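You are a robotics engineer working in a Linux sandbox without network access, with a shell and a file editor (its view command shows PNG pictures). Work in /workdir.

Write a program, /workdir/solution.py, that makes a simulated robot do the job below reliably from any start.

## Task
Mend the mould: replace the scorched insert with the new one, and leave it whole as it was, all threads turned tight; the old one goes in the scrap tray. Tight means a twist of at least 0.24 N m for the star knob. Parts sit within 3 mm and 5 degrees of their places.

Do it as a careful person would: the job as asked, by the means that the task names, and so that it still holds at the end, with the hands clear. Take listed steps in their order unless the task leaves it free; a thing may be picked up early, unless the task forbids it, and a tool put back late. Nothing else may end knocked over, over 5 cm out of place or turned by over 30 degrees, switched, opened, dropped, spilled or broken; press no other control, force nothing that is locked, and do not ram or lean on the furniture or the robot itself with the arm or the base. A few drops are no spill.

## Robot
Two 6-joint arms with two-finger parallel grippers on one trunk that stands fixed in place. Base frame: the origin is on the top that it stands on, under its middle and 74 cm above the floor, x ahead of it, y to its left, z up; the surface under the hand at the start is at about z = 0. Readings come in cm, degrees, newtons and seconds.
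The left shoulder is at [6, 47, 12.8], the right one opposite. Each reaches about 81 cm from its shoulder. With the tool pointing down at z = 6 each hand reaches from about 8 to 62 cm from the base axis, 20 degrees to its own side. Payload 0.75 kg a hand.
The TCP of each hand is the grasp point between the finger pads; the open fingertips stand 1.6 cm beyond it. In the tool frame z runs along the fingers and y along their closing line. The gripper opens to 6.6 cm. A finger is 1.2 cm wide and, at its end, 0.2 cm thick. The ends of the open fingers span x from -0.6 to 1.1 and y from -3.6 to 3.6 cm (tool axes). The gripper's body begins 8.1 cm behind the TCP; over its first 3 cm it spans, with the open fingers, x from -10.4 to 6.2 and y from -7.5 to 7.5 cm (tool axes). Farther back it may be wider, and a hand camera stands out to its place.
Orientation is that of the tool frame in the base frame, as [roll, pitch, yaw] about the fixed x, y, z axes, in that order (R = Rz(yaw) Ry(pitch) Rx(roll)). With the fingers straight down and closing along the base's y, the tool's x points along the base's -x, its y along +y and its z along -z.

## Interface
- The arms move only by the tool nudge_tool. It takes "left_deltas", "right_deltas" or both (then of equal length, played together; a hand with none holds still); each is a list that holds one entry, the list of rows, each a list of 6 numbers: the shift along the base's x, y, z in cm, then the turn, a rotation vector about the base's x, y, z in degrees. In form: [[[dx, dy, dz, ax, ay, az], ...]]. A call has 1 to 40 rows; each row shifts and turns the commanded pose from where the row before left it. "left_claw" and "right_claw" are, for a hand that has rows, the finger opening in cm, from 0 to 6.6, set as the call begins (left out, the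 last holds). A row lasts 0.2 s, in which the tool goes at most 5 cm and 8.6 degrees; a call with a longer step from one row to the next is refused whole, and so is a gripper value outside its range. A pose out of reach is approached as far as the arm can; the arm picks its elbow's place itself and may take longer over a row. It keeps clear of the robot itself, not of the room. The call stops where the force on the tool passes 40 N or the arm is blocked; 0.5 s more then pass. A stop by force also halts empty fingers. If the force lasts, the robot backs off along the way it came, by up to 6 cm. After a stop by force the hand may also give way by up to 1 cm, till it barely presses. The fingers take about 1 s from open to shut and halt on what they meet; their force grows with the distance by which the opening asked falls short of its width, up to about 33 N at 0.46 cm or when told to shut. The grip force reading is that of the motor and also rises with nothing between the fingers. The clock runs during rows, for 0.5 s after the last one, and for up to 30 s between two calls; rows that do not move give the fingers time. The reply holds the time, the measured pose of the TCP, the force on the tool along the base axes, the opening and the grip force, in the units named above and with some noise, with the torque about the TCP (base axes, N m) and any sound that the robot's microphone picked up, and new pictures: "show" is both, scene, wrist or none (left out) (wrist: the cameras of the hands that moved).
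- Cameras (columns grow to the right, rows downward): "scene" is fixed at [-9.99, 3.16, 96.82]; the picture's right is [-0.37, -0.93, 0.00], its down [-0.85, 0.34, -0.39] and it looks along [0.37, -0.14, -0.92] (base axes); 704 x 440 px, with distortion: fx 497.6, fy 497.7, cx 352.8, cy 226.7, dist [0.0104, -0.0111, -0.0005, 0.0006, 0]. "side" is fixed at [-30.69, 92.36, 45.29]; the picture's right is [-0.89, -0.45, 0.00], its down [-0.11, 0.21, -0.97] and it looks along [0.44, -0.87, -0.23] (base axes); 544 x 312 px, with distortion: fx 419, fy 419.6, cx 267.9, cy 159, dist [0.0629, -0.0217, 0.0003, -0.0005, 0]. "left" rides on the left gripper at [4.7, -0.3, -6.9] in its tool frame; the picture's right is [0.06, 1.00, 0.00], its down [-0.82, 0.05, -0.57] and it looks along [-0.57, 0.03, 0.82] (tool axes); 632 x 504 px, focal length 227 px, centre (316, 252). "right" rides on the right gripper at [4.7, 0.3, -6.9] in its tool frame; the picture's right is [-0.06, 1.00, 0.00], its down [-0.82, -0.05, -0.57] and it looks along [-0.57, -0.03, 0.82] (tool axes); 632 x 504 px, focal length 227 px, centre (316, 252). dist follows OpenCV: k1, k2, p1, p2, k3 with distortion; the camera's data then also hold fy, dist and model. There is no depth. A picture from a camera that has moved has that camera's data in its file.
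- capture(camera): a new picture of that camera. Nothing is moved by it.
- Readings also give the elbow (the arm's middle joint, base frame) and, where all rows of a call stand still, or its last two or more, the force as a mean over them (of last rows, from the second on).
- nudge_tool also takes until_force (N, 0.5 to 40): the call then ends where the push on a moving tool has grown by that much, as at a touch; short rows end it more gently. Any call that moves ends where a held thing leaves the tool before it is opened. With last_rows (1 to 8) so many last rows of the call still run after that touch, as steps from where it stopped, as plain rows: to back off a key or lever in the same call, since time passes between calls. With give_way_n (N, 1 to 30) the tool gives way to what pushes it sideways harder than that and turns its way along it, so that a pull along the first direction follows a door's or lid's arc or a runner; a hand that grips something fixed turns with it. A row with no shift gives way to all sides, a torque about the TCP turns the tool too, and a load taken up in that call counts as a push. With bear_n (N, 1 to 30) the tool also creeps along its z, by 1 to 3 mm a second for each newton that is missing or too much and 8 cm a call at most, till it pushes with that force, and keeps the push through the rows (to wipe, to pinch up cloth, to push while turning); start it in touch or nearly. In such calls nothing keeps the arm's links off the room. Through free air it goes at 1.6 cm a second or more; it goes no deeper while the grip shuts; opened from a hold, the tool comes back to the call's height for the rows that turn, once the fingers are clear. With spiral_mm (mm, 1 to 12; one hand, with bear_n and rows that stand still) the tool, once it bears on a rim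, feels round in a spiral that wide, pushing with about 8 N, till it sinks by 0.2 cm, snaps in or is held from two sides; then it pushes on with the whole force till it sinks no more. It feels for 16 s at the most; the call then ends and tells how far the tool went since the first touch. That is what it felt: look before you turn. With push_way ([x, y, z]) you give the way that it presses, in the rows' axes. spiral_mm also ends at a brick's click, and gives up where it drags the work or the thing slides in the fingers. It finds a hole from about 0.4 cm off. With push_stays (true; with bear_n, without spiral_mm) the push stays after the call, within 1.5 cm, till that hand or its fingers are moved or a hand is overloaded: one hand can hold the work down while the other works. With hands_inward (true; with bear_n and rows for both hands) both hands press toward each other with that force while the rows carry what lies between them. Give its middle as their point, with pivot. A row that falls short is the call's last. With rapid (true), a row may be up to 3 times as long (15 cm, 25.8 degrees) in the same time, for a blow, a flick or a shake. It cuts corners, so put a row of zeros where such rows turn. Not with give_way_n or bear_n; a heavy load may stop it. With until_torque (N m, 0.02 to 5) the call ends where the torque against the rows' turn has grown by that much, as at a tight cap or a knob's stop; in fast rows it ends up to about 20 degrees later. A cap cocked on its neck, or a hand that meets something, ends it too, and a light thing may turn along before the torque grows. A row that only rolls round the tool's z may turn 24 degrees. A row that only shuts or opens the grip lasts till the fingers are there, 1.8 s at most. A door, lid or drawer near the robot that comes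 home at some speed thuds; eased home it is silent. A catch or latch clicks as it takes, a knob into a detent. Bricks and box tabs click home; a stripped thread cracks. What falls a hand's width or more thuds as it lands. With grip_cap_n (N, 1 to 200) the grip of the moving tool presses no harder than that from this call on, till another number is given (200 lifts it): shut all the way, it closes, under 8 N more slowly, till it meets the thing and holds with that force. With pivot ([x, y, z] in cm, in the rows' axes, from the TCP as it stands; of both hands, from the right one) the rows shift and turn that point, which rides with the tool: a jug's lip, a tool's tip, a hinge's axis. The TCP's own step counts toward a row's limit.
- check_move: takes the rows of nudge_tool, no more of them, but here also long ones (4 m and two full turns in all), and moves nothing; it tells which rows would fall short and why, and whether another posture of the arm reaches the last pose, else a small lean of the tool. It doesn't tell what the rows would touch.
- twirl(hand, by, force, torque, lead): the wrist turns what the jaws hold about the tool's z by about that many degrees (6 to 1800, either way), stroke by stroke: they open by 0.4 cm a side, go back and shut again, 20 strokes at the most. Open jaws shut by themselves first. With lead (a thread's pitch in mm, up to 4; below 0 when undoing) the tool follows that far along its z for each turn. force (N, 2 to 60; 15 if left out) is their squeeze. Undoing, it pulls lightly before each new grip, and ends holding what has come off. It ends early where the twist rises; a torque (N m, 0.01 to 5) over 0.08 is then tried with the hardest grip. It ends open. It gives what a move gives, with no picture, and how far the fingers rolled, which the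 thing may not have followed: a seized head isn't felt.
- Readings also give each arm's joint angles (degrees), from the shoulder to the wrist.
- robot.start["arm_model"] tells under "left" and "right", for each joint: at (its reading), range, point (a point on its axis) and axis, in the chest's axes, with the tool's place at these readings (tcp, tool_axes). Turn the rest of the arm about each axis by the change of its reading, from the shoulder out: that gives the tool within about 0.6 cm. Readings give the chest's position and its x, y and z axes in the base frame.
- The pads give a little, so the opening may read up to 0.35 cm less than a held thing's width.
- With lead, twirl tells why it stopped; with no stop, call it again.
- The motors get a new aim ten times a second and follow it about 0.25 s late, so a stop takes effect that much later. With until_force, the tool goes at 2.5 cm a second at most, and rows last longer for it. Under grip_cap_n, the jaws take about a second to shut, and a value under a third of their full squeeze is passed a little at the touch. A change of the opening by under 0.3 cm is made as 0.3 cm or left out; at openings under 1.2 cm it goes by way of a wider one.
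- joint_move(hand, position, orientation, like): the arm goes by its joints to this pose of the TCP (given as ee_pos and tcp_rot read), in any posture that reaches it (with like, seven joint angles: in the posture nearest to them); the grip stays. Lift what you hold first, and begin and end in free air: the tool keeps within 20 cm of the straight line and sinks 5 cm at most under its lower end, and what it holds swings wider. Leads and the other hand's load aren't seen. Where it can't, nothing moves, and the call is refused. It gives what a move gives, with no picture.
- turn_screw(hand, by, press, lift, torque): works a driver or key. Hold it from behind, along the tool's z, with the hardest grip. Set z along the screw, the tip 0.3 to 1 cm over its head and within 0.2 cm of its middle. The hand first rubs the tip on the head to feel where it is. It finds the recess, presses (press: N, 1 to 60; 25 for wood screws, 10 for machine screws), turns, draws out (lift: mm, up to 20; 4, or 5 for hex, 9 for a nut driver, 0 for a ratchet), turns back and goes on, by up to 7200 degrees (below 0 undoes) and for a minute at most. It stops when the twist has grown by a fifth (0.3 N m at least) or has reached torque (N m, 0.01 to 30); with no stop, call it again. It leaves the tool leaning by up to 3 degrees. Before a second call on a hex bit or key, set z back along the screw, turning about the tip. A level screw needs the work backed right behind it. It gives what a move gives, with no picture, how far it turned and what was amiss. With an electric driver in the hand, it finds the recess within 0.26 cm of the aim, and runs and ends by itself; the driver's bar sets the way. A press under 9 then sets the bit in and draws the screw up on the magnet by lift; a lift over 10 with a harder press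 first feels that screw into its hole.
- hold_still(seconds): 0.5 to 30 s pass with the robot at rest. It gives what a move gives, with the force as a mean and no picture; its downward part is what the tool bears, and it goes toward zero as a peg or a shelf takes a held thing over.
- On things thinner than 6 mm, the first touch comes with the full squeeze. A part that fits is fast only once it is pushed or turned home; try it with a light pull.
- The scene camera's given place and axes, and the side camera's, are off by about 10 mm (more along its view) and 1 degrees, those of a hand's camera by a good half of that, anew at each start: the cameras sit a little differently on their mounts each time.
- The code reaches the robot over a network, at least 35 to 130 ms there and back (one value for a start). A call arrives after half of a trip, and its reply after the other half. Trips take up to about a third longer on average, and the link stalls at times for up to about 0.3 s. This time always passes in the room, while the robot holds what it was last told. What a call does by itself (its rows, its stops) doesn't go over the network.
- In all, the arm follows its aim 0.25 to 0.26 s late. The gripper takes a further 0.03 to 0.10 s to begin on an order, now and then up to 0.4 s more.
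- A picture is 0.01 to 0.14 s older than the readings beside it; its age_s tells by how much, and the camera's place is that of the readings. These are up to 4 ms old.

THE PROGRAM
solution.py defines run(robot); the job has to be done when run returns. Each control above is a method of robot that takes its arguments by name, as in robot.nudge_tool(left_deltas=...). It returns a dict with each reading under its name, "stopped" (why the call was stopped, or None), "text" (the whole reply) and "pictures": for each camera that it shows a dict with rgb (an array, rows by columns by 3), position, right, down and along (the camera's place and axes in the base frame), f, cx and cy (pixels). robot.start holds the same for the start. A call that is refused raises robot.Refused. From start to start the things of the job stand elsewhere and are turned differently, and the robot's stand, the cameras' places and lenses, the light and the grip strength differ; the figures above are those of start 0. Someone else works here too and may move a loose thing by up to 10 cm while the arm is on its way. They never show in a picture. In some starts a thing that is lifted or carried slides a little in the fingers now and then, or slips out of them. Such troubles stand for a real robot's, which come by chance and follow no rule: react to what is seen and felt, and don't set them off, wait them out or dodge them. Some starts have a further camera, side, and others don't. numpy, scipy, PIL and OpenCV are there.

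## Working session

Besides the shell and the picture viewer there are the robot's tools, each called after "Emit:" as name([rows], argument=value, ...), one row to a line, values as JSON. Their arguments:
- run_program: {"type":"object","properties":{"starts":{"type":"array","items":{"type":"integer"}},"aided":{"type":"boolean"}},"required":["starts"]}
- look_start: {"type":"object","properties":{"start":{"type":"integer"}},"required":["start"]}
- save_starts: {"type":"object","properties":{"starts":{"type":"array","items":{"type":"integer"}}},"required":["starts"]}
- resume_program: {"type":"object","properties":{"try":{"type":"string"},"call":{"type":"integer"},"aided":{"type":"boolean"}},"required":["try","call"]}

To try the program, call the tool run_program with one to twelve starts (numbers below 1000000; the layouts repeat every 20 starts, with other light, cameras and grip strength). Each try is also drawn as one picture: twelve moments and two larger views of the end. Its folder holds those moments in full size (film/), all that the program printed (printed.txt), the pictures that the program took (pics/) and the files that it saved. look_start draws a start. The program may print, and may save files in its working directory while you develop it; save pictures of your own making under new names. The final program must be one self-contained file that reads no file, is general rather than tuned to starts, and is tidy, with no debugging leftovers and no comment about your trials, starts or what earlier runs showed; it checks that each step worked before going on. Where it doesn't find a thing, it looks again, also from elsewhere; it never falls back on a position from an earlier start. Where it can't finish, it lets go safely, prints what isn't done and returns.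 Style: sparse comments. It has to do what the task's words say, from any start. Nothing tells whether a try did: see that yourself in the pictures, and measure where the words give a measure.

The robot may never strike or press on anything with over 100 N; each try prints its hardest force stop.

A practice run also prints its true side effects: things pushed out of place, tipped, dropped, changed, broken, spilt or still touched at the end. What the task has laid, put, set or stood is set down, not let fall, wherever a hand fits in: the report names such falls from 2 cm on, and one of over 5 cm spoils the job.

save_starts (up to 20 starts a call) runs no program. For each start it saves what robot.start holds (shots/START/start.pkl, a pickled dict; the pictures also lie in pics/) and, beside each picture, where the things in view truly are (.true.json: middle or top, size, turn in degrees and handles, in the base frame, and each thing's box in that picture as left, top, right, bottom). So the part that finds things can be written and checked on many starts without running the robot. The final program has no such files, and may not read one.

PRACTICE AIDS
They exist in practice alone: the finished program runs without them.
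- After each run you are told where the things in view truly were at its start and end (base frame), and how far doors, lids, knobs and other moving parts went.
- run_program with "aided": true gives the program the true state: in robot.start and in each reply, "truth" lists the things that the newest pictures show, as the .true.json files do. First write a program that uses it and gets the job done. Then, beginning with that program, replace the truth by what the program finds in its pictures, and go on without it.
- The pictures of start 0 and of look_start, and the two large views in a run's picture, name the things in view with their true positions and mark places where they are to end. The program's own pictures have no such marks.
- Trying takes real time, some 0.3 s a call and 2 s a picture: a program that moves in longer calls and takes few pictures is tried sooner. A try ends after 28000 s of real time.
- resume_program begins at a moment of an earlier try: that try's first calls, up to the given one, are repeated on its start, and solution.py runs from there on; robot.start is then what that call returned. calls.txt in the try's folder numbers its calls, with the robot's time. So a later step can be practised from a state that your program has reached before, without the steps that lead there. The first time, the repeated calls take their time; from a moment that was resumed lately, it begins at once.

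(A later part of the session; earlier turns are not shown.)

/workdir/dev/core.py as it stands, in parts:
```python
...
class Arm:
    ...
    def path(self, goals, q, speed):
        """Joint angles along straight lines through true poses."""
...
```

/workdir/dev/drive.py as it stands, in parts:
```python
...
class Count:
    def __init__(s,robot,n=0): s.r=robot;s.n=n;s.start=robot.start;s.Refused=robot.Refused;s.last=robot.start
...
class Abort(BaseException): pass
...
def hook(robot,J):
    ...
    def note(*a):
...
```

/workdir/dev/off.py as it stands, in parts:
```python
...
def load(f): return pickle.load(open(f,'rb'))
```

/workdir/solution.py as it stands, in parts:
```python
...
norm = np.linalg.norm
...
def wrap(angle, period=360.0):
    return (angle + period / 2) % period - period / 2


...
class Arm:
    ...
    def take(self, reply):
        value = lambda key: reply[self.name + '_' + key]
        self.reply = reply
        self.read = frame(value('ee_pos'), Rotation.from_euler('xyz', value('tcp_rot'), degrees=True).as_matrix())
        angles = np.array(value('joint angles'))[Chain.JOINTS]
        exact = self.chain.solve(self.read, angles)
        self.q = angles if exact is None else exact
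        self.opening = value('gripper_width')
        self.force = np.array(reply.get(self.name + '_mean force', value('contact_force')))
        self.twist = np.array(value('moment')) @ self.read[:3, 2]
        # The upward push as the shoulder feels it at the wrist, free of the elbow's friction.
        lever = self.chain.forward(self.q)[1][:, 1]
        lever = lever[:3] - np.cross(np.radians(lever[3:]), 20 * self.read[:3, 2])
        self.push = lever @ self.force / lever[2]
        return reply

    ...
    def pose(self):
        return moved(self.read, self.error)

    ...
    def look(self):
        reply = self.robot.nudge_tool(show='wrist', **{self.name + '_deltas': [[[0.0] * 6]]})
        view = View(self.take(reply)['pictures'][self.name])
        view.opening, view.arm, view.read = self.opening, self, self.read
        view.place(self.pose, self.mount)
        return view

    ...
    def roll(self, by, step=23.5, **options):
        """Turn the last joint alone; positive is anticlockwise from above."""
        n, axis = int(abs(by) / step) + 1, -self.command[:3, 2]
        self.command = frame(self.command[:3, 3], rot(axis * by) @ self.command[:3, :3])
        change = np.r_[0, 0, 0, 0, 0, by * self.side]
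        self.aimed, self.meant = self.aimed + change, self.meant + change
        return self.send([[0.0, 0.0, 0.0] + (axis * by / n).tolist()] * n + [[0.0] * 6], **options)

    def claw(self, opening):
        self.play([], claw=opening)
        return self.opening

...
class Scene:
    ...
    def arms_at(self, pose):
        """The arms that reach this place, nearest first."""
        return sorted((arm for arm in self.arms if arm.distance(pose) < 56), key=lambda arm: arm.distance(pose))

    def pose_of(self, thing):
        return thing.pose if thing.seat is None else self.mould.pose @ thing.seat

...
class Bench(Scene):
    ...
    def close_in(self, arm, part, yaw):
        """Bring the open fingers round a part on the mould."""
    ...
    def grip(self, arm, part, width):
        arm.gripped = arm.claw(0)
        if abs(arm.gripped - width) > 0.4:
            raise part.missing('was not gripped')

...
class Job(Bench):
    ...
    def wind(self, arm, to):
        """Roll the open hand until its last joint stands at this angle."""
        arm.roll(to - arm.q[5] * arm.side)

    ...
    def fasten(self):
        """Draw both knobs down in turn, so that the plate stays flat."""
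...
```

Emit:
run_program(starts=[214,215,216,217,218,219,220,221,222,223,224,225])

```text
start 214: the program ran to its end; ended at 979 s after 641 calls; force stops 0; side effects: none; picture: runs/031_start214/film.png
truly, at the start (base frame, cm): insert middle [11.2, -15.5, 1.2], turned 102.0 degrees; mould top plate middle [26.0, -6.0, 5.6], turned -90.0 degrees; star knob middle [26.0, 1.4, 6.3], turned -90.0 degrees; star knob middle [26.0, -13.4, 6.3], turned -90.0 degrees; scrap tray top [18.8, -27.4, 0.4], turned -108.0 degrees; stock box middle [61.5, 44.6, 7.5], turned -92.0 degrees; stock box middle [61.5, 45.0, 2.5], turned -85.0 degrees; stock jar middle [61.8, -49.0, 5.5], turned 130.0 degrees; scrap tray middle [18.8, -27.4, 1.4], turned -108.0 degrees; stock jar middle [63.0, -59.0, 5.5], turned 90.0 degrees
truly, at the end (base frame, cm): insert middle [25.9, -7.4, 2.6], turned 90.0 degrees; mould top plate middle [25.9, -6.1, 5.6], turned -90.0 degrees; star knob middle [25.9, 1.4, 6.4], turned 4.0 degrees; star knob middle [25.8, -13.4, 6.3], turned 64.0 degrees; scorched insert middle [19.0, -27.1, 1.6], turned -18.0 degrees; scrap tray top [18.8, -27.4, 0.4], turned -108.0 degrees; scrap tray middle [18.8, -27.4, 1.4], turned -108.0 degrees; mould bolster middle [25.9, -6.0, 3.1], turned -90.0 degrees
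The mould is mended, and the scorched insert lies in the scrap tray.

start 215: the program ran to its end; ended at 1032 s after 665 calls; force stops 0; side effects: none; picture: runs/031_start215/film.png
truly, at the start (base frame, cm): insert middle [15.7, 12.8, 1.2], turned -31.0 degrees; mould top plate middle [26.0, 4.0, 5.6], turned -90.0 degrees; star knob middle [26.0, 11.4, 6.3], turned -90.0 degrees; star knob middle [26.0, -3.4, 6.3], turned -90.0 degrees; scrap tray top [35.4, -19.6, 0.4], turned -59.0 degrees; leaflet middle [46.9, 14.9, 13.3], turned -104.0 degrees; scrap tray middle [35.4, -19.6, 1.4], turned -59.0 degrees; mould bolster middle [26.0, 4.0, 3.1], turned -90.0 degrees; stock jar middle [61.8, -39.0, 5.5], turned 130.0 degrees
truly, at the end (base frame, cm): insert middle [26.0, 2.7, 2.6], turned -90.0 degrees; mould top plate middle [26.0, 4.1, 5.6], turned -90.0 degrees; star knob middle [26.0, 11.5, 6.4], turned -105.0 degrees; star knob middle [26.0, -3.3, 6.3], turned 27.0 degrees; scorched insert middle [35.5, -19.7, 1.6], turned -149.0 degrees; scrap tray top [35.4, -19.6, 0.4], turned -59.0 degrees; scrap tray middle [35.4, -19.6, 1.4], turned -59.0 degrees; leaflet middle [46.9, 14.9, 13.3], turned -104.0 degrees; mould bolster middle [26.0, 4.1, 3.1], turned -90.0 degrees
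The mould is mended, and the scorched insert lies in the scrap tray.

start 216: the program ran to its end; ended at 1080 s after 657 calls; force stops 0; side effects: none; picture: runs/031_start216/film.png
truly, at the start (base frame, cm): insert middle [26.0, 8.2, 2.6], turned -90.0 degrees; insert middle [26.0, 5.4, 2.6], turned -90.0 degrees; insert middle [35.6, 4.5, 1.2], turned -1.0 degrees; insert middle [26.0, -0.2, 2.6], turned -90.0 degrees; mould top plate middle [26.0, 4.0, 5.6], turned -90.0 degrees; star knob middle [26.0, 11.4, 6.3], turned -90.0 degrees; star knob middle [26.0, -3.4, 6.3], turned -90.0 degrees; scorched insert middle [26.0, 2.6, 2.6], turned -90.0 degrees; scrap tray top [12.8, -1.3, 0.4], turned -86.0 degrees; mould bolster middle [26.0, 4.0, 3.1], turned -90.0 degrees; leaflet middle [53.1, 9.9, 13.3], turned -97.0 degrees; scrap tray middle [12.8, -1.3, 1.4], turned -86.0 degrees; stock jar middle [61.8, -39.0, 5.5], turned 130.0 degrees
truly, at the end (base frame, cm): insert middle [25.9, 8.3, 2.6], turned -89.0 degrees; insert middle [25.9, 5.5, 2.6], turned -89.0 degrees; insert middle [25.9, 2.7, 2.6], turned -90.0 degrees; insert middle [25.9, -0.1, 2.6], turned -89.0 degrees; mould top plate middle [25.9, 4.0, 5.6], turned -90.0 degrees; star knob middle [25.8, 11.5, 6.4], turned 6.0 degrees; star knob middle [25.9, -3.3, 6.3], turned 120.0 degrees; scorched insert middle [12.6, -1.5, 1.6], turned -177.0 degrees; scrap tray top [12.8, -1.3, 0.4], turned -86.0 degrees; mould bolster middle [25.9, 4.1, 3.1], turned -90.0 degrees; scrap tray middle [12.8, -1.3, 1.4], turned -86.0 degrees; leaflet middle [53.1, 9.9, 13.3], turned -97.0 degrees
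The mould is mended, and the scorched insert lies in the scrap tray.

start 217: the program ran to its end; ended at 992 s after 608 calls; force stops 0; side effects: none; picture: runs/031_start217/film.png
truly, at the start (base frame, cm): insert middle [29.1, -14.6, 1.2], turned -177.0 degrees; mould top plate middle [21.0, -6.0, 5.6], turned -90.0 degrees; star knob middle [21.0, 1.4, 6.3], turned -90.0 degrees; star knob middle [21.0, -13.4, 6.3], turned -90.0 degrees; scrap tray top [19.0, -29.0, 0.4], turned -20.0 degrees; stock box middle [56.5, 44.6, 7.5], turned -92.0 degrees; stock box middle [56.5, 45.0, 2.5], turned -85.0 degrees; scrap tray middle [19.0, -29.0, 1.4], turned -20.0 degrees; leaflet middle [45.5, -15.3, 13.3], turned -82.0 degrees; stock jar middle [56.8, -49.0, 5.5], turned 130.0 degrees
truly, at the end (base frame, cm): mould top plate middle [21.1, -5.9, 5.6], turned -90.0 degrees; star knob middle [21.1, 1.5, 6.3], turned -29.0 degrees; star knob middle [21.1, -13.3, 6.3], turned 51.0 degrees; scorched insert middle [19.1, -28.5, 1.6], turned -110.0 degrees; scrap tray top [19.0, -29.0, 0.4], turned -20.0 degrees; scrap tray middle [19.0, -29.0, 1.4], turned -20.0 degrees; mould bolster middle [21.1, -5.9, 3.1], turned -90.0 degrees; leaflet middle [45.5, -15.3, 13.3], turned -82.0 degrees; stock box middle [56.5, 44.6, 7.5], turned -92.0 degrees; stock box middle [56.5, 45.0, 2.5], turned -85.0 degrees; stock jar middle [56.8, -49.0, 5.5], turned 130.0 degrees
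The mould is mended, and the scorched insert lies in the scrap tray.

start 218: the program ran to its end; ended at 977 s after 641 calls; force stops 0; side effects: none; picture: runs/031_start218/film.png
truly, at the start (base frame, cm): insert middle [21.6, 13.7, 1.2], turned -134.0 degrees; mould top plate middle [31.0, 4.0, 5.6], turned -90.0 degrees; star knob middle [31.0, 11.4, 6.3], turned -90.0 degrees; star knob middle [31.0, -3.4, 6.3], turned -90.0 degrees; scrap tray top [32.3, -21.5, 0.4], turned 21.0 degrees; leaflet middle [48.5, 10.6, 13.3], turned -92.0 degrees; scrap tray middle [32.3, -21.5, 1.4], turned 21.0 degrees; mould bolster middle [31.0, 4.0, 3.1], turned -90.0 degrees
truly, at the end (base frame, cm): insert middle [31.0, 2.3, 2.6], turned 88.0 degrees; mould top plate middle [31.0, 3.8, 5.6], turned -92.0 degrees; star knob middle [31.2, 11.1, 6.4], turned 9.0 degrees; star knob middle [30.8, -3.7, 6.3], turned 62.0 degrees; scorched insert middle [32.3, -21.8, 1.6], turned -69.0 degrees; scrap tray top [32.3, -21.5, 0.4], turned 21.0 degrees; scrap tray middle [32.3, -21.5, 1.4], turned 21.0 degrees; mould bolster middle [31.0, 3.7, 3.1], turned -92.0 degrees; leaflet middle [48.5, 10.6, 13.3], turned -92.0 degrees
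The mould is mended, and the scorched insert lies in the scrap tray.

start 219: the program ran to its end; ended at 1002 s after 617 calls; force stops 0; side effects: none; picture: runs/031_start219/film.png
truly, at the start (base frame, cm): insert middle [21.7, -19.9, 1.2], turned 130.0 degrees; mould top plate middle [26.0, -6.0, 5.6], turned -90.0 degrees; star knob middle [26.0, 1.4, 6.3], turned -90.0 degrees; star knob middle [26.0, -13.4, 6.3], turned -90.0 degrees; scrap tray top [31.4, -31.4, 0.4], turned -63.0 degrees; stock box middle [61.5, 44.6, 7.5], turned -92.0 degrees; scrap tray middle [31.4, -31.4, 1.4], turned -63.0 degrees; stock jar middle [61.8, -49.0, 5.5], turned 130.0 degrees; stock box middle [61.5, 45.0, 2.5], turned -85.0 degrees; stock jar middle [63.0, -59.0, 5.5], turned 90.0 degrees
truly, at the end (base frame, cm): insert middle [25.8, -7.6, 2.6], turned -91.0 degrees; mould top plate middle [25.9, -6.2, 5.6], turned -91.0 degrees; star knob middle [25.9, 1.2, 6.4], turned 2.0 degrees; star knob middle [25.7, -13.6, 6.3], turned 66.0 degrees; scorched insert middle [31.2, -31.6, 1.6], turned -154.0 degrees; scrap tray top [31.4, -31.4, 0.4], turned -63.0 degrees; scrap tray middle [31.4, -31.4, 1.4], turned -63.0 degrees; mould bolster middle [25.8, -6.2, 3.1], turned -91.0 degrees
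The mould is mended, and the scorched insert lies in the scrap tray.

start 220: the program ran to its end; ended at 937 s after 610 calls; force stops 0; side effects: none; picture: runs/031_start220/film.png
truly, at the start (base frame, cm): insert middle [21.0, 3.2, 2.6], turned -90.0 degrees; insert middle [21.0, 0.4, 2.6], turned -90.0 degrees; insert middle [14.7, -15.0, 1.2], turned 101.0 degrees; insert middle [21.0, -5.2, 2.6], turned -90.0 degrees; mould top plate middle [21.0, -1.0, 5.6], turned -90.0 degrees; star knob middle [21.0, 6.4, 6.3], turned -90.0 degrees; star knob middle [21.0, -8.4, 6.3], turned -90.0 degrees; scorched insert middle [21.0, -2.4, 2.6], turned -90.0 degrees; scrap tray top [25.6, -27.3, 0.4], turned -100.0 degrees; stock box middle [56.5, 49.6, 7.5], turned -92.0 degrees; stock box middle [56.5, 50.0, 2.5], turned -85.0 degrees; scrap tray middle [25.6, -27.3, 1.4], turned -100.0 degrees; leaflet middle [46.4, -2.2, 13.3], turned -102.0 degrees; mould bolster middle [21.0, -1.0, 3.1], turned -90.0 degrees; stock jar middle [56.8, -44.0, 5.5], turned 130.0 degrees
truly, at the end (base frame, cm): insert middle [21.0, 2.7, 2.6], turned -91.0 degrees; insert middle [20.9, -0.1, 2.6], turned -91.0 degrees; insert middle [20.9, -2.9, 2.6], turned 89.0 degrees; insert middle [20.8, -5.7, 2.6], turned -91.0 degrees; mould top plate middle [20.9, -1.6, 5.6], turned -91.0 degrees; star knob middle [21.1, 5.9, 6.4], turned 60.0 degrees; star knob middle [20.7, -8.9, 6.3], turned 20.0 degrees; scorched insert middle [25.4, -27.2, 1.6], turned -10.0 degrees; scrap tray top [25.6, -27.3, 0.4], turned -100.0 degrees; scrap tray middle [25.6, -27.3, 1.4], turned -100.0 degrees; mould bolster middle [20.9, -1.5, 3.1], turned -91.0 degrees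; stock jar middle [56.8, -44.0, 5.5], turned 130.0 degrees; leaflet middle [46.4, -2.2, 13.3], turned -102.0 degrees; stock box middle [56.5, 49.6, 7.5], turned -92.0 degrees
The mould is mended, and the scorched insert lies in the scrap tray.

start 221: the program ran to its end; ended at 936 s after 584 calls; force stops 0; side effects: none; picture: runs/031_start221/film.png
truly, at the start (base frame, cm): insert middle [19.8, -20.0, 1.2], turned 106.0 degrees; mould top plate middle [21.0, -6.0, 5.6], turned -90.0 degrees; star knob middle [21.0, 1.4, 6.3], turned -90.0 degrees; star knob middle [21.0, -13.4, 6.3], turned -90.0 degrees; scrap tray top [25.5, -34.6, 0.4], turned 9.0 degrees; stock box middle [56.5, 44.6, 7.5], turned -92.0 degrees; scrap tray middle [25.5, -34.6, 1.4], turned 9.0 degrees; stock box middle [56.5, 45.0, 2.5], turned -85.0 degrees; stock jar middle [56.8, -49.0, 5.5], turned 130.0 degrees; mould bolster middle [21.0, -6.0, 3.1], turned -90.0 degrees; leaflet middle [41.9, -1.4, 13.3], turned -95.0 degrees; stock jar middle [58.0, -59.0, 5.5], turned 90.0 degrees
truly, at the end (base frame, cm): insert middle [21.1, -7.4, 2.6], turned 90.0 degrees; mould top plate middle [21.1, -6.0, 5.6], turned -90.0 degrees; star knob middle [21.0, 1.4, 6.4], turned 115.0 degrees; star knob middle [21.0, -13.4, 6.3], turned 30.0 degrees; scorched insert middle [25.9, -35.0, 1.6], turned -81.0 degrees; scrap tray top [25.5, -34.6, 0.4], turned 9.0 degrees; scrap tray middle [25.5, -34.6, 1.4], turned 9.0 degrees; mould bolster middle [21.0, -6.0, 3.1], turned -90.0 degrees; leaflet middle [41.9, -1.4, 13.3], turned -95.0 degrees; stock box middle [56.5, 44.6, 7.5], turned -92.0 degrees; stock box middle [56.5, 45.0, 2.5], turned -85.0 degrees
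The mould is mended, and the scorched insert lies in the scrap tray.

start 222: the program ran to its end; ended at 1132 s after 740 calls; force stops 0; side effects: none; picture: runs/031_start222/film.png
truly, at the start (base frame, cm): insert middle [8.1, 5.8, 1.2], turned -127.0 degrees; mould top plate middle [26.0, 4.0, 5.6], turned -90.0 degrees; star knob middle [26.0, 11.4, 6.3], turned -90.0 degrees; star knob middle [26.0, -3.4, 6.3], turned -90.0 degrees; scrap tray top [26.9, -15.0, 0.4], turned -71.0 degrees; scrap tray middle [26.9, -15.0, 1.4], turned -71.0 degrees; leaflet middle [49.1, 9.4, 13.3], turned -96.0 degrees; mould bolster middle [26.0, 4.0, 3.1], turned -90.0 degrees; stock jar middle [61.8, -39.0, 5.5], turned 130.0 degrees
truly, at the end (base frame, cm): insert middle [26.0, 2.8, 2.6], turned 91.0 degrees; mould top plate middle [26.0, 4.2, 5.6], turned -89.0 degrees; star knob middle [25.9, 11.6, 6.4], turned 11.0 degrees; star knob middle [26.1, -3.2, 6.3], turned 75.0 degrees; scorched insert middle [26.8, -15.1, 1.6], turned -162.0 degrees; scrap tray top [26.9, -15.0, 0.4], turned -71.0 degrees; scrap tray middle [26.9, -15.0, 1.4], turned -71.0 degrees; mould bolster middle [26.0, 4.2, 3.1], turned -89.0 degrees; leaflet middle [49.1, 9.4, 13.3], turned -96.0 degrees
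The mould is mended, and the scorched insert lies in the scrap tray.

start 223: the program ran to its end; ended at 1001 s after 604 calls; force stops 0; side effects: none; picture: runs/031_start223/film.png
truly, at the start (base frame, cm): insert middle [21.0, 19.9, 1.2], turned -179.0 degrees; mould top plate middle [16.0, 4.0, 5.6], turned -90.0 degrees; star knob middle [16.0, 11.4, 6.3], turned -90.0 degrees; star knob middle [16.0, -3.4, 6.3], turned -90.0 degrees; leaflet middle [37.7, 14.4, 13.3], turned -94.0 degrees; mould bolster middle [16.0, 4.0, 3.1], turned -90.0 degrees; scrap tray middle [10.5, -19.9, 1.4], turned -84.0 degrees; stock jar middle [51.8, -39.0, 5.5], turned 130.0 degrees
truly, at the end (base frame, cm): insert middle [16.0, 2.6, 2.6], turned 90.0 degrees; mould top plate middle [16.0, 4.0, 5.6], turned -90.0 degrees; star knob middle [16.1, 11.4, 6.3], turned -47.0 degrees; star knob middle [16.0, -3.4, 6.3], turned 147.0 degrees; scorched insert middle [10.4, -19.8, 1.6], turned -174.0 degrees; scrap tray top [10.5, -19.9, 0.4], turned -84.0 degrees; scrap tray middle [10.5, -19.9, 1.4], turned -84.0 degrees; leaflet middle [37.7, 14.4, 13.3], turned -94.0 degrees; mould bolster middle [16.0, 4.0, 3.1], turned -90.0 degrees; stock jar middle [51.8, -39.0, 5.5], turned 130.0 degrees; stock jar middle [53.0, -49.0, 5.5], turned 90.0 degrees; stock box middle [51.5, 54.6, 7.5], turned -92.0 degrees; stock box middle [51.5, 55.0, 2.5], turned -85.0 degrees
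The mould is mended, and the scorched insert lies in the scrap tray.

start 224: the program ran to its end; ended at 960 s after 588 calls; force stops 0; side effects: none; picture: runs/031_start224/film.png
truly, at the start (base frame, cm): insert middle [9.0, -25.2, 1.2], turned 131.0 degrees; mould top plate middle [16.0, 4.0, 5.6], turned -90.0 degrees; star knob middle [16.0, 11.4, 6.3], turned -90.0 degrees; star knob middle [16.0, -3.4, 6.3], turned -90.0 degrees; scrap tray top [22.5, -15.6, 0.4], turned -147.0 degrees; leaflet middle [47.6, 2.4, 13.3], turned -89.0 degrees; scrap tray middle [22.5, -15.6, 1.4], turned -147.0 degrees; mould bolster middle [16.0, 4.0, 3.1], turned -90.0 degrees; stock jar middle [51.8, -39.0, 5.5], turned 130.0 degrees; stock jar middle [53.0, -49.0, 5.5], turned 90.0 degrees
truly, at the end (base frame, cm): insert middle [16.0, 2.6, 2.6], turned -90.0 degrees; mould top plate middle [16.0, 4.1, 5.6], turned -90.0 degrees; star knob middle [16.0, 11.4, 6.4], turned -5.0 degrees; star knob middle [16.0, -3.4, 6.3], turned 98.0 degrees; scorched insert middle [22.4, -15.6, 1.6], turned -58.0 degrees; scrap tray top [22.5, -15.6, 0.4], turned -147.0 degrees; scrap tray middle [22.5, -15.6, 1.4], turned -147.0 degrees; mould bolster middle [16.0, 4.0, 3.1], turned -90.0 degrees; stock jar middle [51.8, -39.0, 5.5], turned 130.0 degrees; stock box middle [51.5, 54.6, 7.5], turned -92.0 degrees; stock jar middle [53.0, -49.0, 5.5], turned 90.0 degrees; stock box middle [51.5, 55.0, 2.5], turned -85.0 degrees; leaflet middle [47.6, 2.4, 13.3], turned -89.0 degrees
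The mould is mended, and the scorched insert lies in the scrap tray.

start 225: the program ran to its end; ended at 916 s after 597 calls; force stops 0; side effects: none; picture: runs/031_start225/film.png
truly, at the start (base frame, cm): insert middle [31.0, -1.8, 2.6], turned -90.0 degrees; insert middle [31.0, -4.6, 2.6], turned -90.0 degrees; insert middle [18.2, -10.9, 1.2], turned -13.0 degrees; insert middle [31.0, -10.2, 2.6], turned -90.0 degrees; mould top plate middle [31.0, -6.0, 5.6], turned -90.0 degrees; star knob middle [31.0, 1.4, 6.3], turned -90.0 degrees; star knob middle [31.0, -13.4, 6.3], turned -90.0 degrees; scorched insert middle [31.0, -7.4, 2.6], turned -90.0 degrees; scrap tray top [26.3, -24.5, 0.4], turned -61.0 degrees; mould bolster middle [31.0, -6.0, 3.1], turned -90.0 degrees; scrap tray middle [26.3, -24.5, 1.4], turned -61.0 degrees; leaflet middle [61.2, -2.3, 13.3], turned -84.0 degrees
truly, at the end (base frame, cm): insert middle [31.0, -1.8, 2.6], turned -90.0 degrees; insert middle [31.0, -4.6, 2.6], turned -90.0 degrees; insert middle [30.9, -7.4, 2.6], turned 90.0 degrees; insert middle [30.9, -10.2, 2.6], turned -90.0 degrees; mould top plate middle [31.0, -6.1, 5.6], turned -90.0 degrees; star knob middle [31.0, 1.4, 6.4], turned 5.0 degrees; star knob middle [30.9, -13.4, 6.3], turned 10.0 degrees; scorched insert middle [26.1, -24.4, 1.6], turned -150.0 degrees; scrap tray top [26.3, -24.5, 0.4], turned -61.0 degrees; scrap tray middle [26.3, -24.5, 1.4], turned -61.0 degrees; mould bolster middle [30.9, -6.0, 3.1], turned -90.0 degrees
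The mould is mended, and the scorched insert lies in the scrap tray.
```

```bash
cd /workdir; cat > dev/drift.py <<'E'
import pickle,glob,os,re,sys,numpy as np
for d in sorted(sum((glob.glob('/workdir/runs/%s*'%a) for a in sys.argv[1:]),[])):
    steps=[int(l.split()[0]) for l in open(d+'/log.txt') if '=====' in l]
    last=None;out=[];ln=0
    for f in sorted(glob.glob(d+'/v/*_locate.pkl')+glob.glob(d+'/v/*_sight.pkl')):
        n=int(os.path.basename(f)[:4]);t=pickle.load(open(f,'rb')).get('truth') or []
        b=[x for x in t if x['name']=='mould bolster']
        if not b: continue
        p=np.r_[b[0]['centre'][:2],b[0]['yaw']]
        if last is None: first=p
        elif abs(p-last)[:2].max()>.05: out.append('%d-%d(s%d):%s'%(ln,n,sum(s<n for s in steps)-1,np.round((p-last)[:2]*10).astype(int).tolist()))
        last=p;ln=n
    print(d[-3:],np.round(last-first,1),' '.join(out))
E
python3 dev/drift.py 029 030
```

```text
102 [-0.1  0.   0. ] 369-392(s8):[1, 0] 392-415(s9):[-2, 1] 456-475(s10):[0, -1] 531-582(s10):[-1, 0] 586-621(s10):[1, 0]
103 [0. 0. 0.] 74-102(s1):[0, -1] 375-390(s8):[0, 2] 418-437(s9):[0, -1]
104 [0. 0. 0.] 52-94(s1):[0, -1] 133-163(s2):[0, 1] 171-192(s3):[0, -1] 446-527(s10):[0, 1]
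105 [ 0.1 -0.1 -1. ] 41-53(s1):[1, -1] 346-354(s8):[1, 0] 354-363(s8):[0, 1] 392-409(s9):[-1, -1]
106 [-0.1 -0.1 -1. ] 454-471(s9):[-1, -1]
107 [0. 0. 0.] 56-63(s1):[0, -1] 328-342(s8):[1, 0] 342-358(s8):[-1, 0] 358-373(s9):[0, 1]
108 [0.2 0.2 1. ] 63-70(s1):[-1, 1] 104-119(s2):[1, 1] 128-139(s2):[1, 1] 326-348(s8):[1, -1] 385-407(s9):[-1, 0] 407-473(s10):[1, 0]
109 [0.  0.1 0. ] 107-114(s2):[1, 1] 114-123(s2):[0, 1] 395-417(s9):[0, -1] 440-485(s10):[-1, 0]
110 [ 0.2 -0.3 -1. ] 41-52(s1):[1, -2] 52-60(s1):[1, 0] 377-385(s8):[1, 0] 431-455(s9):[0, -1] 471-531(s10):[-1, 0]
111 [-0.1  0.   0. ] 389-411(s9):[-1, 0]
112 [-0.2  0.1  1. ] 382-401(s8):[-1, 1] 433-456(s9):[-1, 0] 520-554(s10):[1, 0] 588-600(s10):[-1, 0]
113 [-0.1  0.   0. ] 124-167(s2):[1, 0] 380-399(s8):[-1, 1] 463-476(s10):[-1, -1] 476-528(s10):[0, 1] 532-564(s10):[0, -1]
120 [-0.1  0.  -1. ] 413-430(s9):[-1, 0] 430-446(s9):[1, 0] 446-508(s10):[-1, 0]
121 [0.1 0.2 0. ] 349-375(s9):[0, 1] 550-566(s9):[1, 1] 635-679(s10):[0, 1] 679-746(s10):[0, -1]
122 [0. 0. 0.] 433-440(s8):[1, -1] 440-448(s8):[-1, 1]
123 [-0.1  0.3  0. ] 42-51(s1):[0, 1] 271-289(s6):[0, 1] 349-370(s8):[-1, 0] 370-381(s8):[0, 1] 381-391(s8):[0, -1] 419-440(s9):[0, 1]
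124 [0.  0.2 0. ] 114-129(s2):[0, 1] 129-148(s2):[1, 0] 411-433(s9):[-1, 1]
125 [ 0.  -0.1 -1. ] 67-74(s1):[0, -1] 74-112(s1):[0, 1] 442-466(s9):[0, -1]
126 [-0.1  0.2  0. ] 346-370(s8):[0, 1] 379-393(s9):[-1, 1]
127 [-0.3  0.2  1. ] 405-416(s8):[-3, 2]
128 [ 0.  -0.2 -1. ] 61-69(s1):[1, -1] 427-451(s9):[-1, 0] 451-508(s10):[0, -1]
129 [0.  0.1 0. ] 346-370(s9):[0, 1] 390-410(s9):[-1, -1] 410-463(s10):[1, 1]
130 [-0.1  0.3  1. ] 56-92(s1):[0, 1] 324-347(s8):[0, 1] 347-367(s9):[-1, 1]
131 [0. 0. 0.] 
```

```bash
cd /workdir; for r in 029_start107 029_start104 030_start122; do grep -h tighten runs/$r/log.txt | cut -c1-200; python3 - <<E
import pickle,glob,os
d='/workdir/runs/$r'
s=[int(l.split()[0]) for l in open(d+'/log.txt') if '=====' in l][10]
for f in sorted(glob.glob(d+'/v/*_locate.pkl')):
    n=int(os.path.basename(f)[:4])
    if n>s:
        t=pickle.load(open(f,'rb'))['truth'];print(n,[(x['centre'][1],x['yaw']) for x in t if x['name']=='star knob'],end='; ')
print()
E
done; grep -il crack runs/0[23]*/printed.txt runs/0[23]*/log.txt | head
```

```text
 433   749 ===== 10 tighten both real 918.40
 479   799 tighten right 248 -0.01 3.12 [0.09, 0.03, 0.07, 0.07, 0.06, 0.07, 0.04, 0.11, 0.03, 0.03, 0.08, 0.07, 0.06, 0.01, 0.09, 0.07, 0.08, 0.05, 0.08, 0.08, 0.08, 0.05, 0.06, 0.05, 0.05, 0.04, 0.0
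 516   844 tighten left 196 0.01 2.98 [0.05, 0.07, 0.1, 0.03, 0.04, 0.02, 0.08, 0.05, 0.05, 0.11, 0.08, 0.01, 0.07, 0.07, 0.07, 0.0, 0.08, 0.11, 0.04, 0.11, 0.08, 0.18]
 547   882 tighten right 64 -0.01 3.04 [0.13, 0.16, 0.18, 0.16, 0.19, 0.17, 0.18, 0.21, 0.29, 0.25, 0.3, 0.32, 0.31, 0.35, 0.39, 0.39]
 566   910 tighten left 4 0.03 2.98 [0.51]
 583   935 tighten right 8 0.02 2.98 [0.27, 0.45]
484 [(6.4, -168.0), (-8.4, 85.0)]; 486 [(6.4, -168.0), (-8.4, 85.0)]; 488 [(6.4, -168.0), (-8.4, 85.0)]; 521 [(6.4, -1.0), (-8.4, 85.0)]; 523 [(6.4, -1.0), (-8.4, 85.0)]; 525 [(6.4, -1.0), (-8.4, 85.0)]; 552 [(6.4, -1.0), (-8.4, 32.0)]; 554 [(6.4, -1.0), (-8.4, 32.0)]; 556 [(6.4, -1.0), (-8.4, 32.0)]; 571 [(6.4, 2.0), (-8.4, 32.0)]; 573 [(6.4, 2.0), (-8.4, 32.0)]; 575 [(6.4, 2.0), (-8.4, 32.0)]; 
 471   811 ===== 10 tighten both real 1004.44
 522   866 tighten right 268 -0.01 3.17 [0.07, 0.05, 0.1, 0.03, 0.09, 0.05, 0.06, 0.08, 0.06, 0.11, 0.11, 0.07, 0.08, 0.07, 0.06, 0.1, 0.07, 0.05, 0.08, 0.12, 0.06, 0.03, 0.08, 0.03, 0.1, 0.06, 0.06, 
 569   921 tighten left 188 -0.02 3.07 [0.02, 0.02, 0.13, 0.05, 0.06, 0.08, 0.08, 0.06, 0.05, 0.1, 0.05, 0.08, 0.08, 0.1, 0.06, 0.07, 0.12, 0.06, 0.08, 0.06, 0.05, 0.1, -0.0, 0.0, 0.04, 0.1, 0.02, 0.0
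 603   964 tighten right 76 0.03 3.10 [0.15, 0.14, 0.16, 0.16, 0.23, 0.23, 0.27, 0.28, 0.29, 0.26, 0.24, 0.29, 0.26, 0.39, 0.35, 0.43, 0.41, 0.41, 0.46]
 621   989 tighten left 4 -0.03 3.02 [0.54]
 638  1016 tighten right 8 0.04 2.98 [0.42, 0.48]
527 [(11.4, -118.0), (-3.4, 81.0)]; 529 [(11.4, -118.0), (-3.4, 81.0)]; 531 [(11.4, -118.0), (-3.4, 81.0)]; 574 [(11.4, 54.0), (-3.4, 81.0)]; 576 [(11.4, 54.0), (-3.4, 81.0)]; 578 [(11.4, 54.0), (-3.4, 81.0)]; 609 [(11.4, 54.0), (-3.4, 21.0)]; 611 [(11.4, 54.0), (-3.4, 21.0)]; 614 [(11.4, 54.0), (-3.4, 21.0)]; 626 [(11.4, 53.0), (-3.4, 21.0)]; 628 [(11.4, 53.0), (-3.4, 21.0)]; 630 [(11.4, 53.0), (-3.4, 21.0)]; 
 523   838 ===== 10 tighten both real 952.07
 560   878 tighten right 254 0.02 3.14 [0.08, 0.1, 0.05, 0.06, 0.02, 0.02, 0.11, 0.11, 0.06, 0.08, 0.02, 0.04, 0.09, 0.09, 0.08, 0.07, 0.09, 0.06, 0.05, 0.07, 0.09, 0.08, 0.06, 0.08, 0.1, 0.1, 0.09, 0
 609   934 tighten left 196 -0.02 3.04 [0.09, 0.11, 0.03, 0.08, 0.1, 0.03, 0.09, 0.09, 0.08, 0.05, 0.1, 0.12, 0.04, 0.02, 0.06, 0.04, 0.04, -0.01, 0.04, 0.06, 0.13, 0.09, 0.08, 0.05, 0.04, 0.07, 0.09,
 649   981 tighten right 76 0.04 3.12 [0.16, 0.2, 0.18, 0.22, 0.22, 0.1, 0.17, 0.23, 0.23, 0.28, 0.33, 0.32, 0.33, 0.37, 0.37, 0.4, 0.39, 0.43, 0.46]
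 668  1006 tighten left 4 0.04 2.98 [0.59]
 686  1032 tighten right 12 0.08 2.98 [0.37, 0.42, 0.51]
565 [(11.4, -157.0), (-3.4, 79.0)]; 567 [(11.4, -157.0), (-3.4, 79.0)]; 569 [(11.4, -157.0), (-3.4, 79.0)]; 614 [(11.4, 6.0), (-3.4, 79.0)]; 616 [(11.4, 6.0), (-3.4, 79.0)]; 618 [(11.4, 6.0), (-3.4, 79.0)]; 654 [(11.4, 6.0), (-3.4, 18.0)]; 656 [(11.4, 6.0), (-3.4, 18.0)]; 658 [(11.4, 6.0), (-3.4, 18.0)]; 673 [(11.4, 6.0), (-3.4, 18.0)]; 675 [(11.4, 6.0), (-3.4, 18.0)]; 677 [(11.4, 6.0), (-3.4, 18.0)]; 
```

View /workdir/runs/031_start217/film.png

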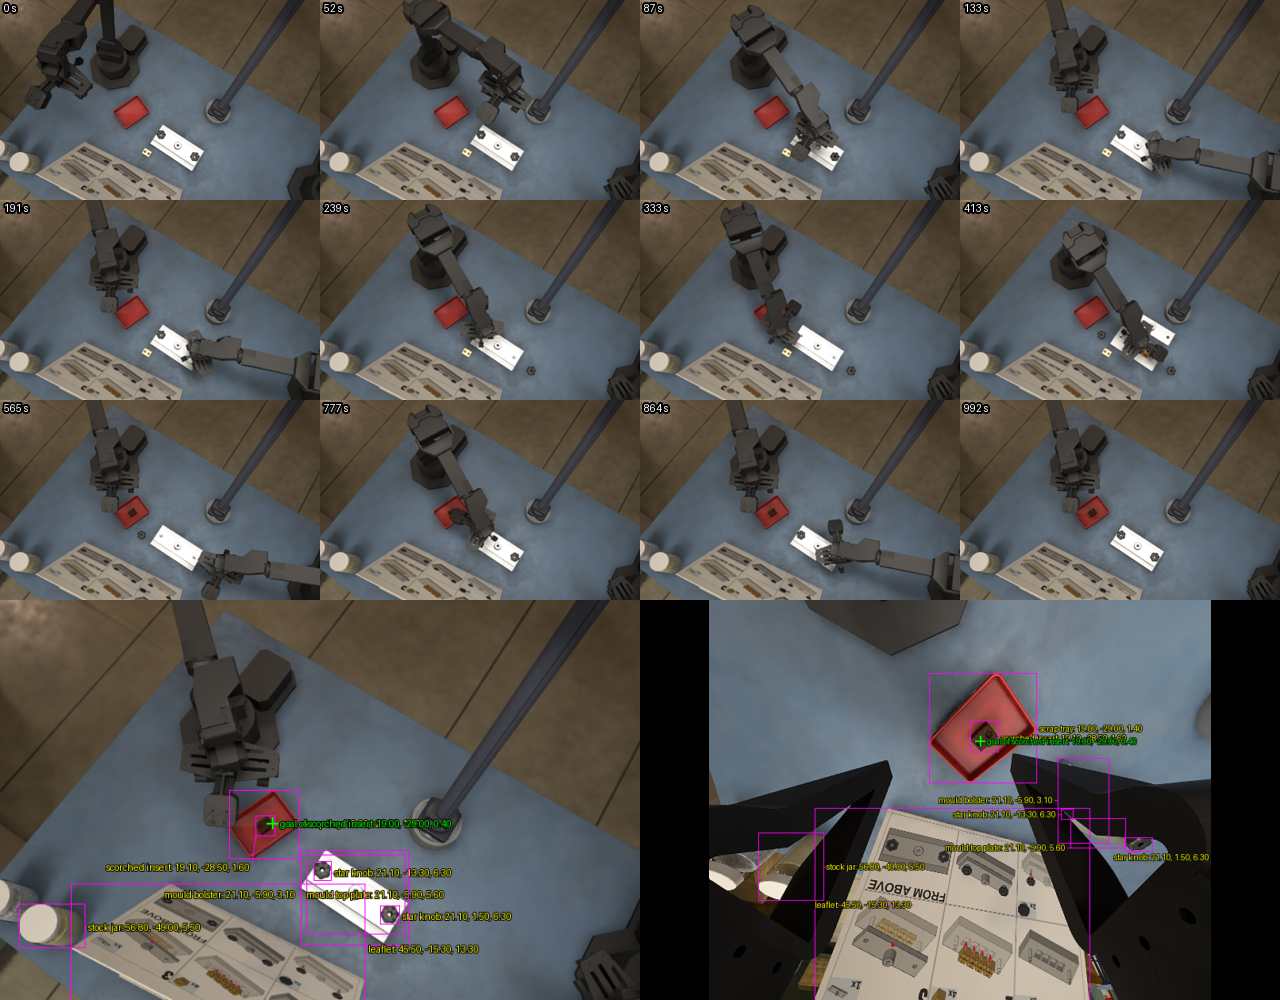

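```bash
cd /workdir; cp solution.py dev/final_031.py; cat > dev/tq.py <<'E'
"""Practice only: twist against true angle."""
from drive import *
def true_yaw(J,arm,knob):
    arm.look();p=J.pose_of(knob)[:3,3]
    t=[x for x in arm.reply.get('truth',[]) if x['name']=='star knob' and norm(x['centre'][:2]-p[:2])<2]
    return (t[0]['yaw'],t[0]['centre'][2]) if t else None
def sweep(J,note,knob,way,n,step,limit=0.7,coarse=0):
    arm=J.arms_at(J.pose_of(knob))[0]
    if norm(arm.pose[:3,3]-J.pose_of(knob)[:3,3]-[0,0,knob.grip])>1: J.close_in(arm,knob,0)
    start=(150 if way<0 else -100) if knob.phase is None else wrap(knob.phase-60*-way,180)+60*-way
    J.wind(arm,start-4*way);arm.roll(4*way);f=arm.twist
    y0=true_yaw(J,arm,knob);J.grip(arm,knob,3.1);out=[('grip',round(arm.twist,2),true_yaw(J,arm,knob))]
    if coarse: arm.roll(way*coarse);out.append(('coarse',round(arm.twist,2),true_yaw(J,arm,knob)))
    for k in range(n):
        arm.roll(way*step);tw=arm.twist;q=arm.q[5]*arm.side
        out.append((round(q),round(tw,2),true_yaw(J,arm,knob) if k%3==2 or abs(tw)>limit else ''))
        if abs(tw)>limit or abs(q)>160: break
    arm.roll(-arm.twist*15);knob.phase=arm.q[5]*arm.side;arm.claw(4.4)
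    note('sweep',arm.name,way,'friction',f,'yaw0',y0,'end',true_yaw(J,arm,knob),'\n   ',' '.join(str(o).replace("'",'').replace(' ','') for o in out))
def go(robot,load,what):
    J=pickle.load(open(load,'rb'));R=J.arms[0].robot;R.__init__(robot,R.n);note=hook(R,J);a,b=J.knobs
    if what=='found':
        for k in (a,b): sweep(J,note,k,1,24,2)
    if what=='left':
        J.fasten()
        for k in (a,b): sweep(J,note,k,1,24,2)
    if what=='plain':
        for k in (a,b): sweep(J,note,k,-1,40,4,.6,140)
        for k in (a,b): sweep(J,note,k,-1,20,4,.6)
        for k in (a,b): sweep(J,note,k,1,24,2)
E
ls runs/029_start107/ck*; printf "import sys;sys.path.insert(0,'/workdir/dev')\nfrom tq import go\ndef run(robot): go(robot,'/workdir/runs/029_start107/ck1_34.pkl','found')\n" > solution.py
```

```text
runs/029_start107/ck0_0.pkl
runs/029_start107/ck10_433.pkl
runs/029_start107/ck11_583.pkl
runs/029_start107/ck1_34.pkl
runs/029_start107/ck2_103.pkl
runs/029_start107/ck3_159.pkl
runs/029_start107/ck4_192.pkl
runs/029_start107/ck5_196.pkl
runs/029_start107/ck6_232.pkl
runs/029_start107/ck7_267.pkl
runs/029_start107/ck8_310.pkl
runs/029_start107/ck9_368.pkl
```

Emit:
resume_program(try="029_start107", call=34, aided=true)

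```text
start 107: the program ran to its end; ended at 209 s after 102 calls; force stops 0; side effects: none; picture: runs/032_start107/film.png
truly, at the start (base frame, cm): insert middle [15.7, -5.0, 1.2], turned -132.0 degrees; mould top plate middle [26.0, -1.0, 5.6], turned -90.0 degrees; star knob middle [26.0, 6.4, 6.3], turned -90.0 degrees; star knob middle [26.0, -8.4, 6.3], turned -90.0 degrees; scrap tray top [17.2, -26.5, 0.4], turned -173.0 degrees; leaflet middle [47.1, -13.2, 13.3], turned -90.0 degrees; mould bolster middle [26.0, -1.0, 3.1], turned -90.0 degrees; scrap tray middle [17.2, -26.5, 1.4], turned -173.0 degrees; stock jar middle [61.8, -44.0, 5.5], turned 130.0 degrees
truly, at the end (base frame, cm): insert middle [15.7, -5.0, 1.2], turned -132.0 degrees; mould top plate middle [25.9, -0.9, 5.6], turned -90.0 degrees; star knob middle [26.0, 6.4, 6.4], turned -43.0 degrees; star knob middle [26.0, -8.4, 6.3], turned -44.0 degrees; scrap tray top [17.2, -26.5, 0.4], turned -173.0 degrees; mould bolster middle [26.0, -1.0, 3.1], turned -90.0 degrees; leaflet middle [47.1, -13.2, 13.3], turned -90.0 degrees; scrap tray middle [17.2, -26.5, 1.4], turned -173.0 degrees
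```

```bash
cd /workdir; grep -A1 sweep runs/032_start107/log.txt; printf "import sys;sys.path.insert(0,'/workdir/dev')\nfrom tq import go\ndef run(robot): go(robot,'/workdir/runs/029_start107/ck10_433.pkl','left')\n" > solution.py
```

```text
  84   149 sweep left 1 friction 0.07 yaw0 (-90.0, 6.3) end (-43.0, 6.4) 
    (grip,np.float64(-0.01),(-90.0,6.3)) (-99,np.float64(0.16),) (-97,np.float64(0.24),) (-95,np.float64(0.22),(-85.0,6.3)) (-93,np.float64(0.17),) (-91,np.float64(0.15),) (-89,np.float64(0.17),(-79.0,6.3)) (-87,np.float64(0.1),) (-85,np.float64(0.14),) (-82,np.float64(0.08),(-73.0,6.4)) (-80,np.float64(0.13),) (-78,np.float64(0.07),) (-77,np.float64(0.11),(-67.0,6.4)) (-74,np.float64(0.1),) (-72,np.float64(0.07),) (-70,np.float64(0.08),(-61.0,6.4)) (-68,np.float64(0.1),) (-66,np.float64(0.08),) (-65,np.float64(0.11),(-55.0,6.4)) (-62,np.float64(0.07),) (-60,np.float64(0.07),) (-58,np.float64(0.03),(-49.0,6.4)) (-56,np.float64(0.1),) (-54,np.float64(0.08),) (-52,np.float64(0.06),(-43.0,6.4))
--
 136   208 sweep right 1 friction -0.00 yaw0 (-90.0, 6.3) end (-44.0, 6.3) 
    (grip,np.float64(-0.07),(-90.0,6.3)) (-98,np.float64(0.07),) (-97,np.float64(0.1),) (-94,np.float64(0.09),(-85.0,6.3)) (-93,np.float64(0.05),) (-90,np.float64(0.1),) (-89,np.float64(0.06),(-79.0,6.3)) (-87,np.float64(0.09),) (-84,np.float64(0.09),) (-83,np.float64(0.08),(-73.0,6.3)) (-81,np.float64(0.11),) (-79,np.float64(0.1),) (-77,np.float64(0.13),(-67.0,6.3)) (-75,np.float64(0.06),) (-72,np.float64(0.08),) (-70,np.float64(0.07),(-61.0,6.3)) (-69,np.float64(0.1),) (-66,np.float64(0.07),) (-65,np.float64(0.1),(-55.0,6.3)) (-62,np.float64(0.09),) (-61,np.float64(0.08),) (-58,np.float64(0.05),(-49.0,6.3)) (-56,np.float64(0.04),) (-54,np.float64(0.06),) (-52,np.float64(0.1),(-43.0,6.4))
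```

Emit:
resume_program(try="029_start107", call=433, aided=true)

```text
start 107: the program ran to its end; ended at 1060 s after 247 calls; force stops 0; side effects: none; picture: runs/033_start107/film.png
truly, at the start (base frame, cm): insert middle [15.7, -5.0, 1.2], turned -132.0 degrees; mould top plate middle [26.0, -1.0, 5.6], turned -90.0 degrees; star knob middle [26.0, 6.4, 6.3], turned -90.0 degrees; star knob middle [26.0, -8.4, 6.3], turned -90.0 degrees; scrap tray top [17.2, -26.5, 0.4], turned -173.0 degrees; leaflet middle [47.1, -13.2, 13.3], turned -90.0 degrees; mould bolster middle [26.0, -1.0, 3.1], turned -90.0 degrees; scrap tray middle [17.2, -26.5, 1.4], turned -173.0 degrees; stock jar middle [61.8, -44.0, 5.5], turned 130.0 degrees
truly, at the end (base frame, cm): insert middle [25.9, -2.2, 2.6], turned -90.0 degrees; mould top plate middle [25.9, -0.8, 5.6], turned -90.0 degrees; star knob middle [25.9, 6.5, 6.4], turned 52.0 degrees; star knob middle [26.0, -8.3, 6.3], turned 72.0 degrees; scorched insert middle [17.1, -26.4, 1.6], turned -83.0 degrees; scrap tray top [17.2, -26.5, 0.4], turned -173.0 degrees; mould bolster middle [25.9, -0.9, 3.1], turned -90.0 degrees; leaflet middle [47.1, -13.2, 13.3], turned -90.0 degrees; scrap tray middle [17.2, -26.5, 1.4], turned -173.0 degrees
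```

```bash
cd /workdir; grep -E -A1 "sweep|tighten" runs/033_start107/log.txt | grep -vE "travel|^--|settled"| sed 's/np.float64//g'; printf "import sys;sys.path.insert(0,'/workdir/dev')\nfrom tq import go\ndef run(robot): go(robot,'/workdir/runs/029_start107/ck10_433.pkl','plain')\n" > solution.py
```

```text
 466   786 tighten right 262 0.05 3.12 [0.08, 0.06, 0.04, 0.06, 0.05, 0.06, 0.04, 0.03, 0.06, 0.06, 0.03, 0.1, 0.06, 0.06, 0.04, 0.08, 0.08, 0.06, 0.12, 0.07, 0.08, 0.06, 0.09, 0.12, 0.11, 0.19, 0.17, 0.21]
 515   846 tighten left 194 0.01 2.98 [0.06, 0.09, 0.08, 0.1, 0.12, 0.11, 0.11, 0.09, 0.1, 0.06, 0.08, 0.05, 0.04, 0.08, 0.09, 0.07, 0.09, 0.11, 0.11, 0.11, 0.07, 0.09, 0.04, 0.07, 0.11, 0.12, 0.1, 0.05, 0.1, 0.12, 0.14, 0.21]
 549   890 tighten right 56 0.00 3.06 [0.2, 0.12, 0.22, 0.23, 0.25, 0.26, 0.27, 0.25, 0.29, 0.34, 0.34, 0.38, 0.36, 0.42]
 564   914 tighten left 4 0.03 2.98 [0.52]
 581   943 tighten right 8 0.02 2.98 [0.38, 0.43]
 630  1001 sweep left 1 friction 0.02 yaw0 (6.0, 6.4) end (52.0, 6.4) 
    (grip,(0.02),(6.0,6.4)) (-39,(0.37),) (-37,(0.33),) (-34,(0.32),(10.0,6.4)) (-32,(0.31),) (-30,(0.33),) (-28,(0.3),(16.0,6.4)) (-26,(0.26),) (-24,(0.2),) (-22,(0.19),(22.0,6.4)) (-19,(0.14),) (-17,(0.09),) (-15,(0.13),(29.0,6.4)) (-13,(0.08),) (-11,(0.07),) (-9,(0.08),(35.0,6.4)) (-8,(0.1),) (-5,(0.06),) (-3,(0.08),(41.0,6.4)) (-2,(0.1),) (1,(0.01),) (3,(0.08),(47.0,6.4)) (4,(0.12),) (7,(0.05),) (9,(0.05),(53.0,6.4))
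 680  1060 sweep right 1 friction -0.01 yaw0 (25.0, 6.3) end (72.0, 6.3) 
    (grip,(-0.0),(25.0,6.3)) (-102,(0.07),) (-100,(0.11),) (-98,(0.07),(30.0,6.3)) (-96,(0.16),) (-94,(0.1),) (-92,(0.08),(36.0,6.3)) (-90,(0.17),) (-88,(0.08),) (-86,(0.14),(42.0,6.3)) (-84,(0.09),) (-82,(0.14),) (-80,(0.11),(48.0,6.3)) (-78,(0.12),) (-76,(0.11),) (-74,(0.08),(54.0,6.3)) (-71,(0.07),) (-70,(0.12),) (-67,(0.09),(61.0,6.3)) (-66,(0.11),) (-64,(0.05),) (-62,(0.14),(67.0,6.3)) (-59,(0.06),) (-57,(0.1),) (-56,(0.13),(73.0,6.3))
```

Emit:
resume_program(try="029_start107", call=433, aided=true)

```text
start 107: the program ran to its end; ended at 1017 s after 215 calls; force stops 0; side effects: none; picture: runs/034_start107/film.png
truly, at the start (base frame, cm): insert middle [15.7, -5.0, 1.2], turned -132.0 degrees; mould top plate middle [26.0, -1.0, 5.6], turned -90.0 degrees; star knob middle [26.0, 6.4, 6.3], turned -90.0 degrees; star knob middle [26.0, -8.4, 6.3], turned -90.0 degrees; scrap tray top [17.2, -26.5, 0.4], turned -173.0 degrees; leaflet middle [47.1, -13.2, 13.3], turned -90.0 degrees; mould bolster middle [26.0, -1.0, 3.1], turned -90.0 degrees; scrap tray middle [17.2, -26.5, 1.4], turned -173.0 degrees; stock jar middle [61.8, -44.0, 5.5], turned 130.0 degrees
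truly, at the end (base frame, cm): mould top plate middle [26.0, -1.0, 5.6], turned -90.0 degrees; star knob middle [26.0, 6.4, 6.3], turned -53.0 degrees; star knob middle [26.0, -8.4, 6.4], turned 119.0 degrees; scorched insert middle [17.1, -26.4, 1.6], turned -83.0 degrees; scrap tray top [17.2, -26.5, 0.4], turned -173.0 degrees; mould bolster middle [26.0, -1.0, 3.1], turned -90.0 degrees; leaflet middle [47.1, -13.2, 13.3], turned -90.0 degrees; scrap tray middle [17.2, -26.5, 1.4], turned -173.0 degrees
```

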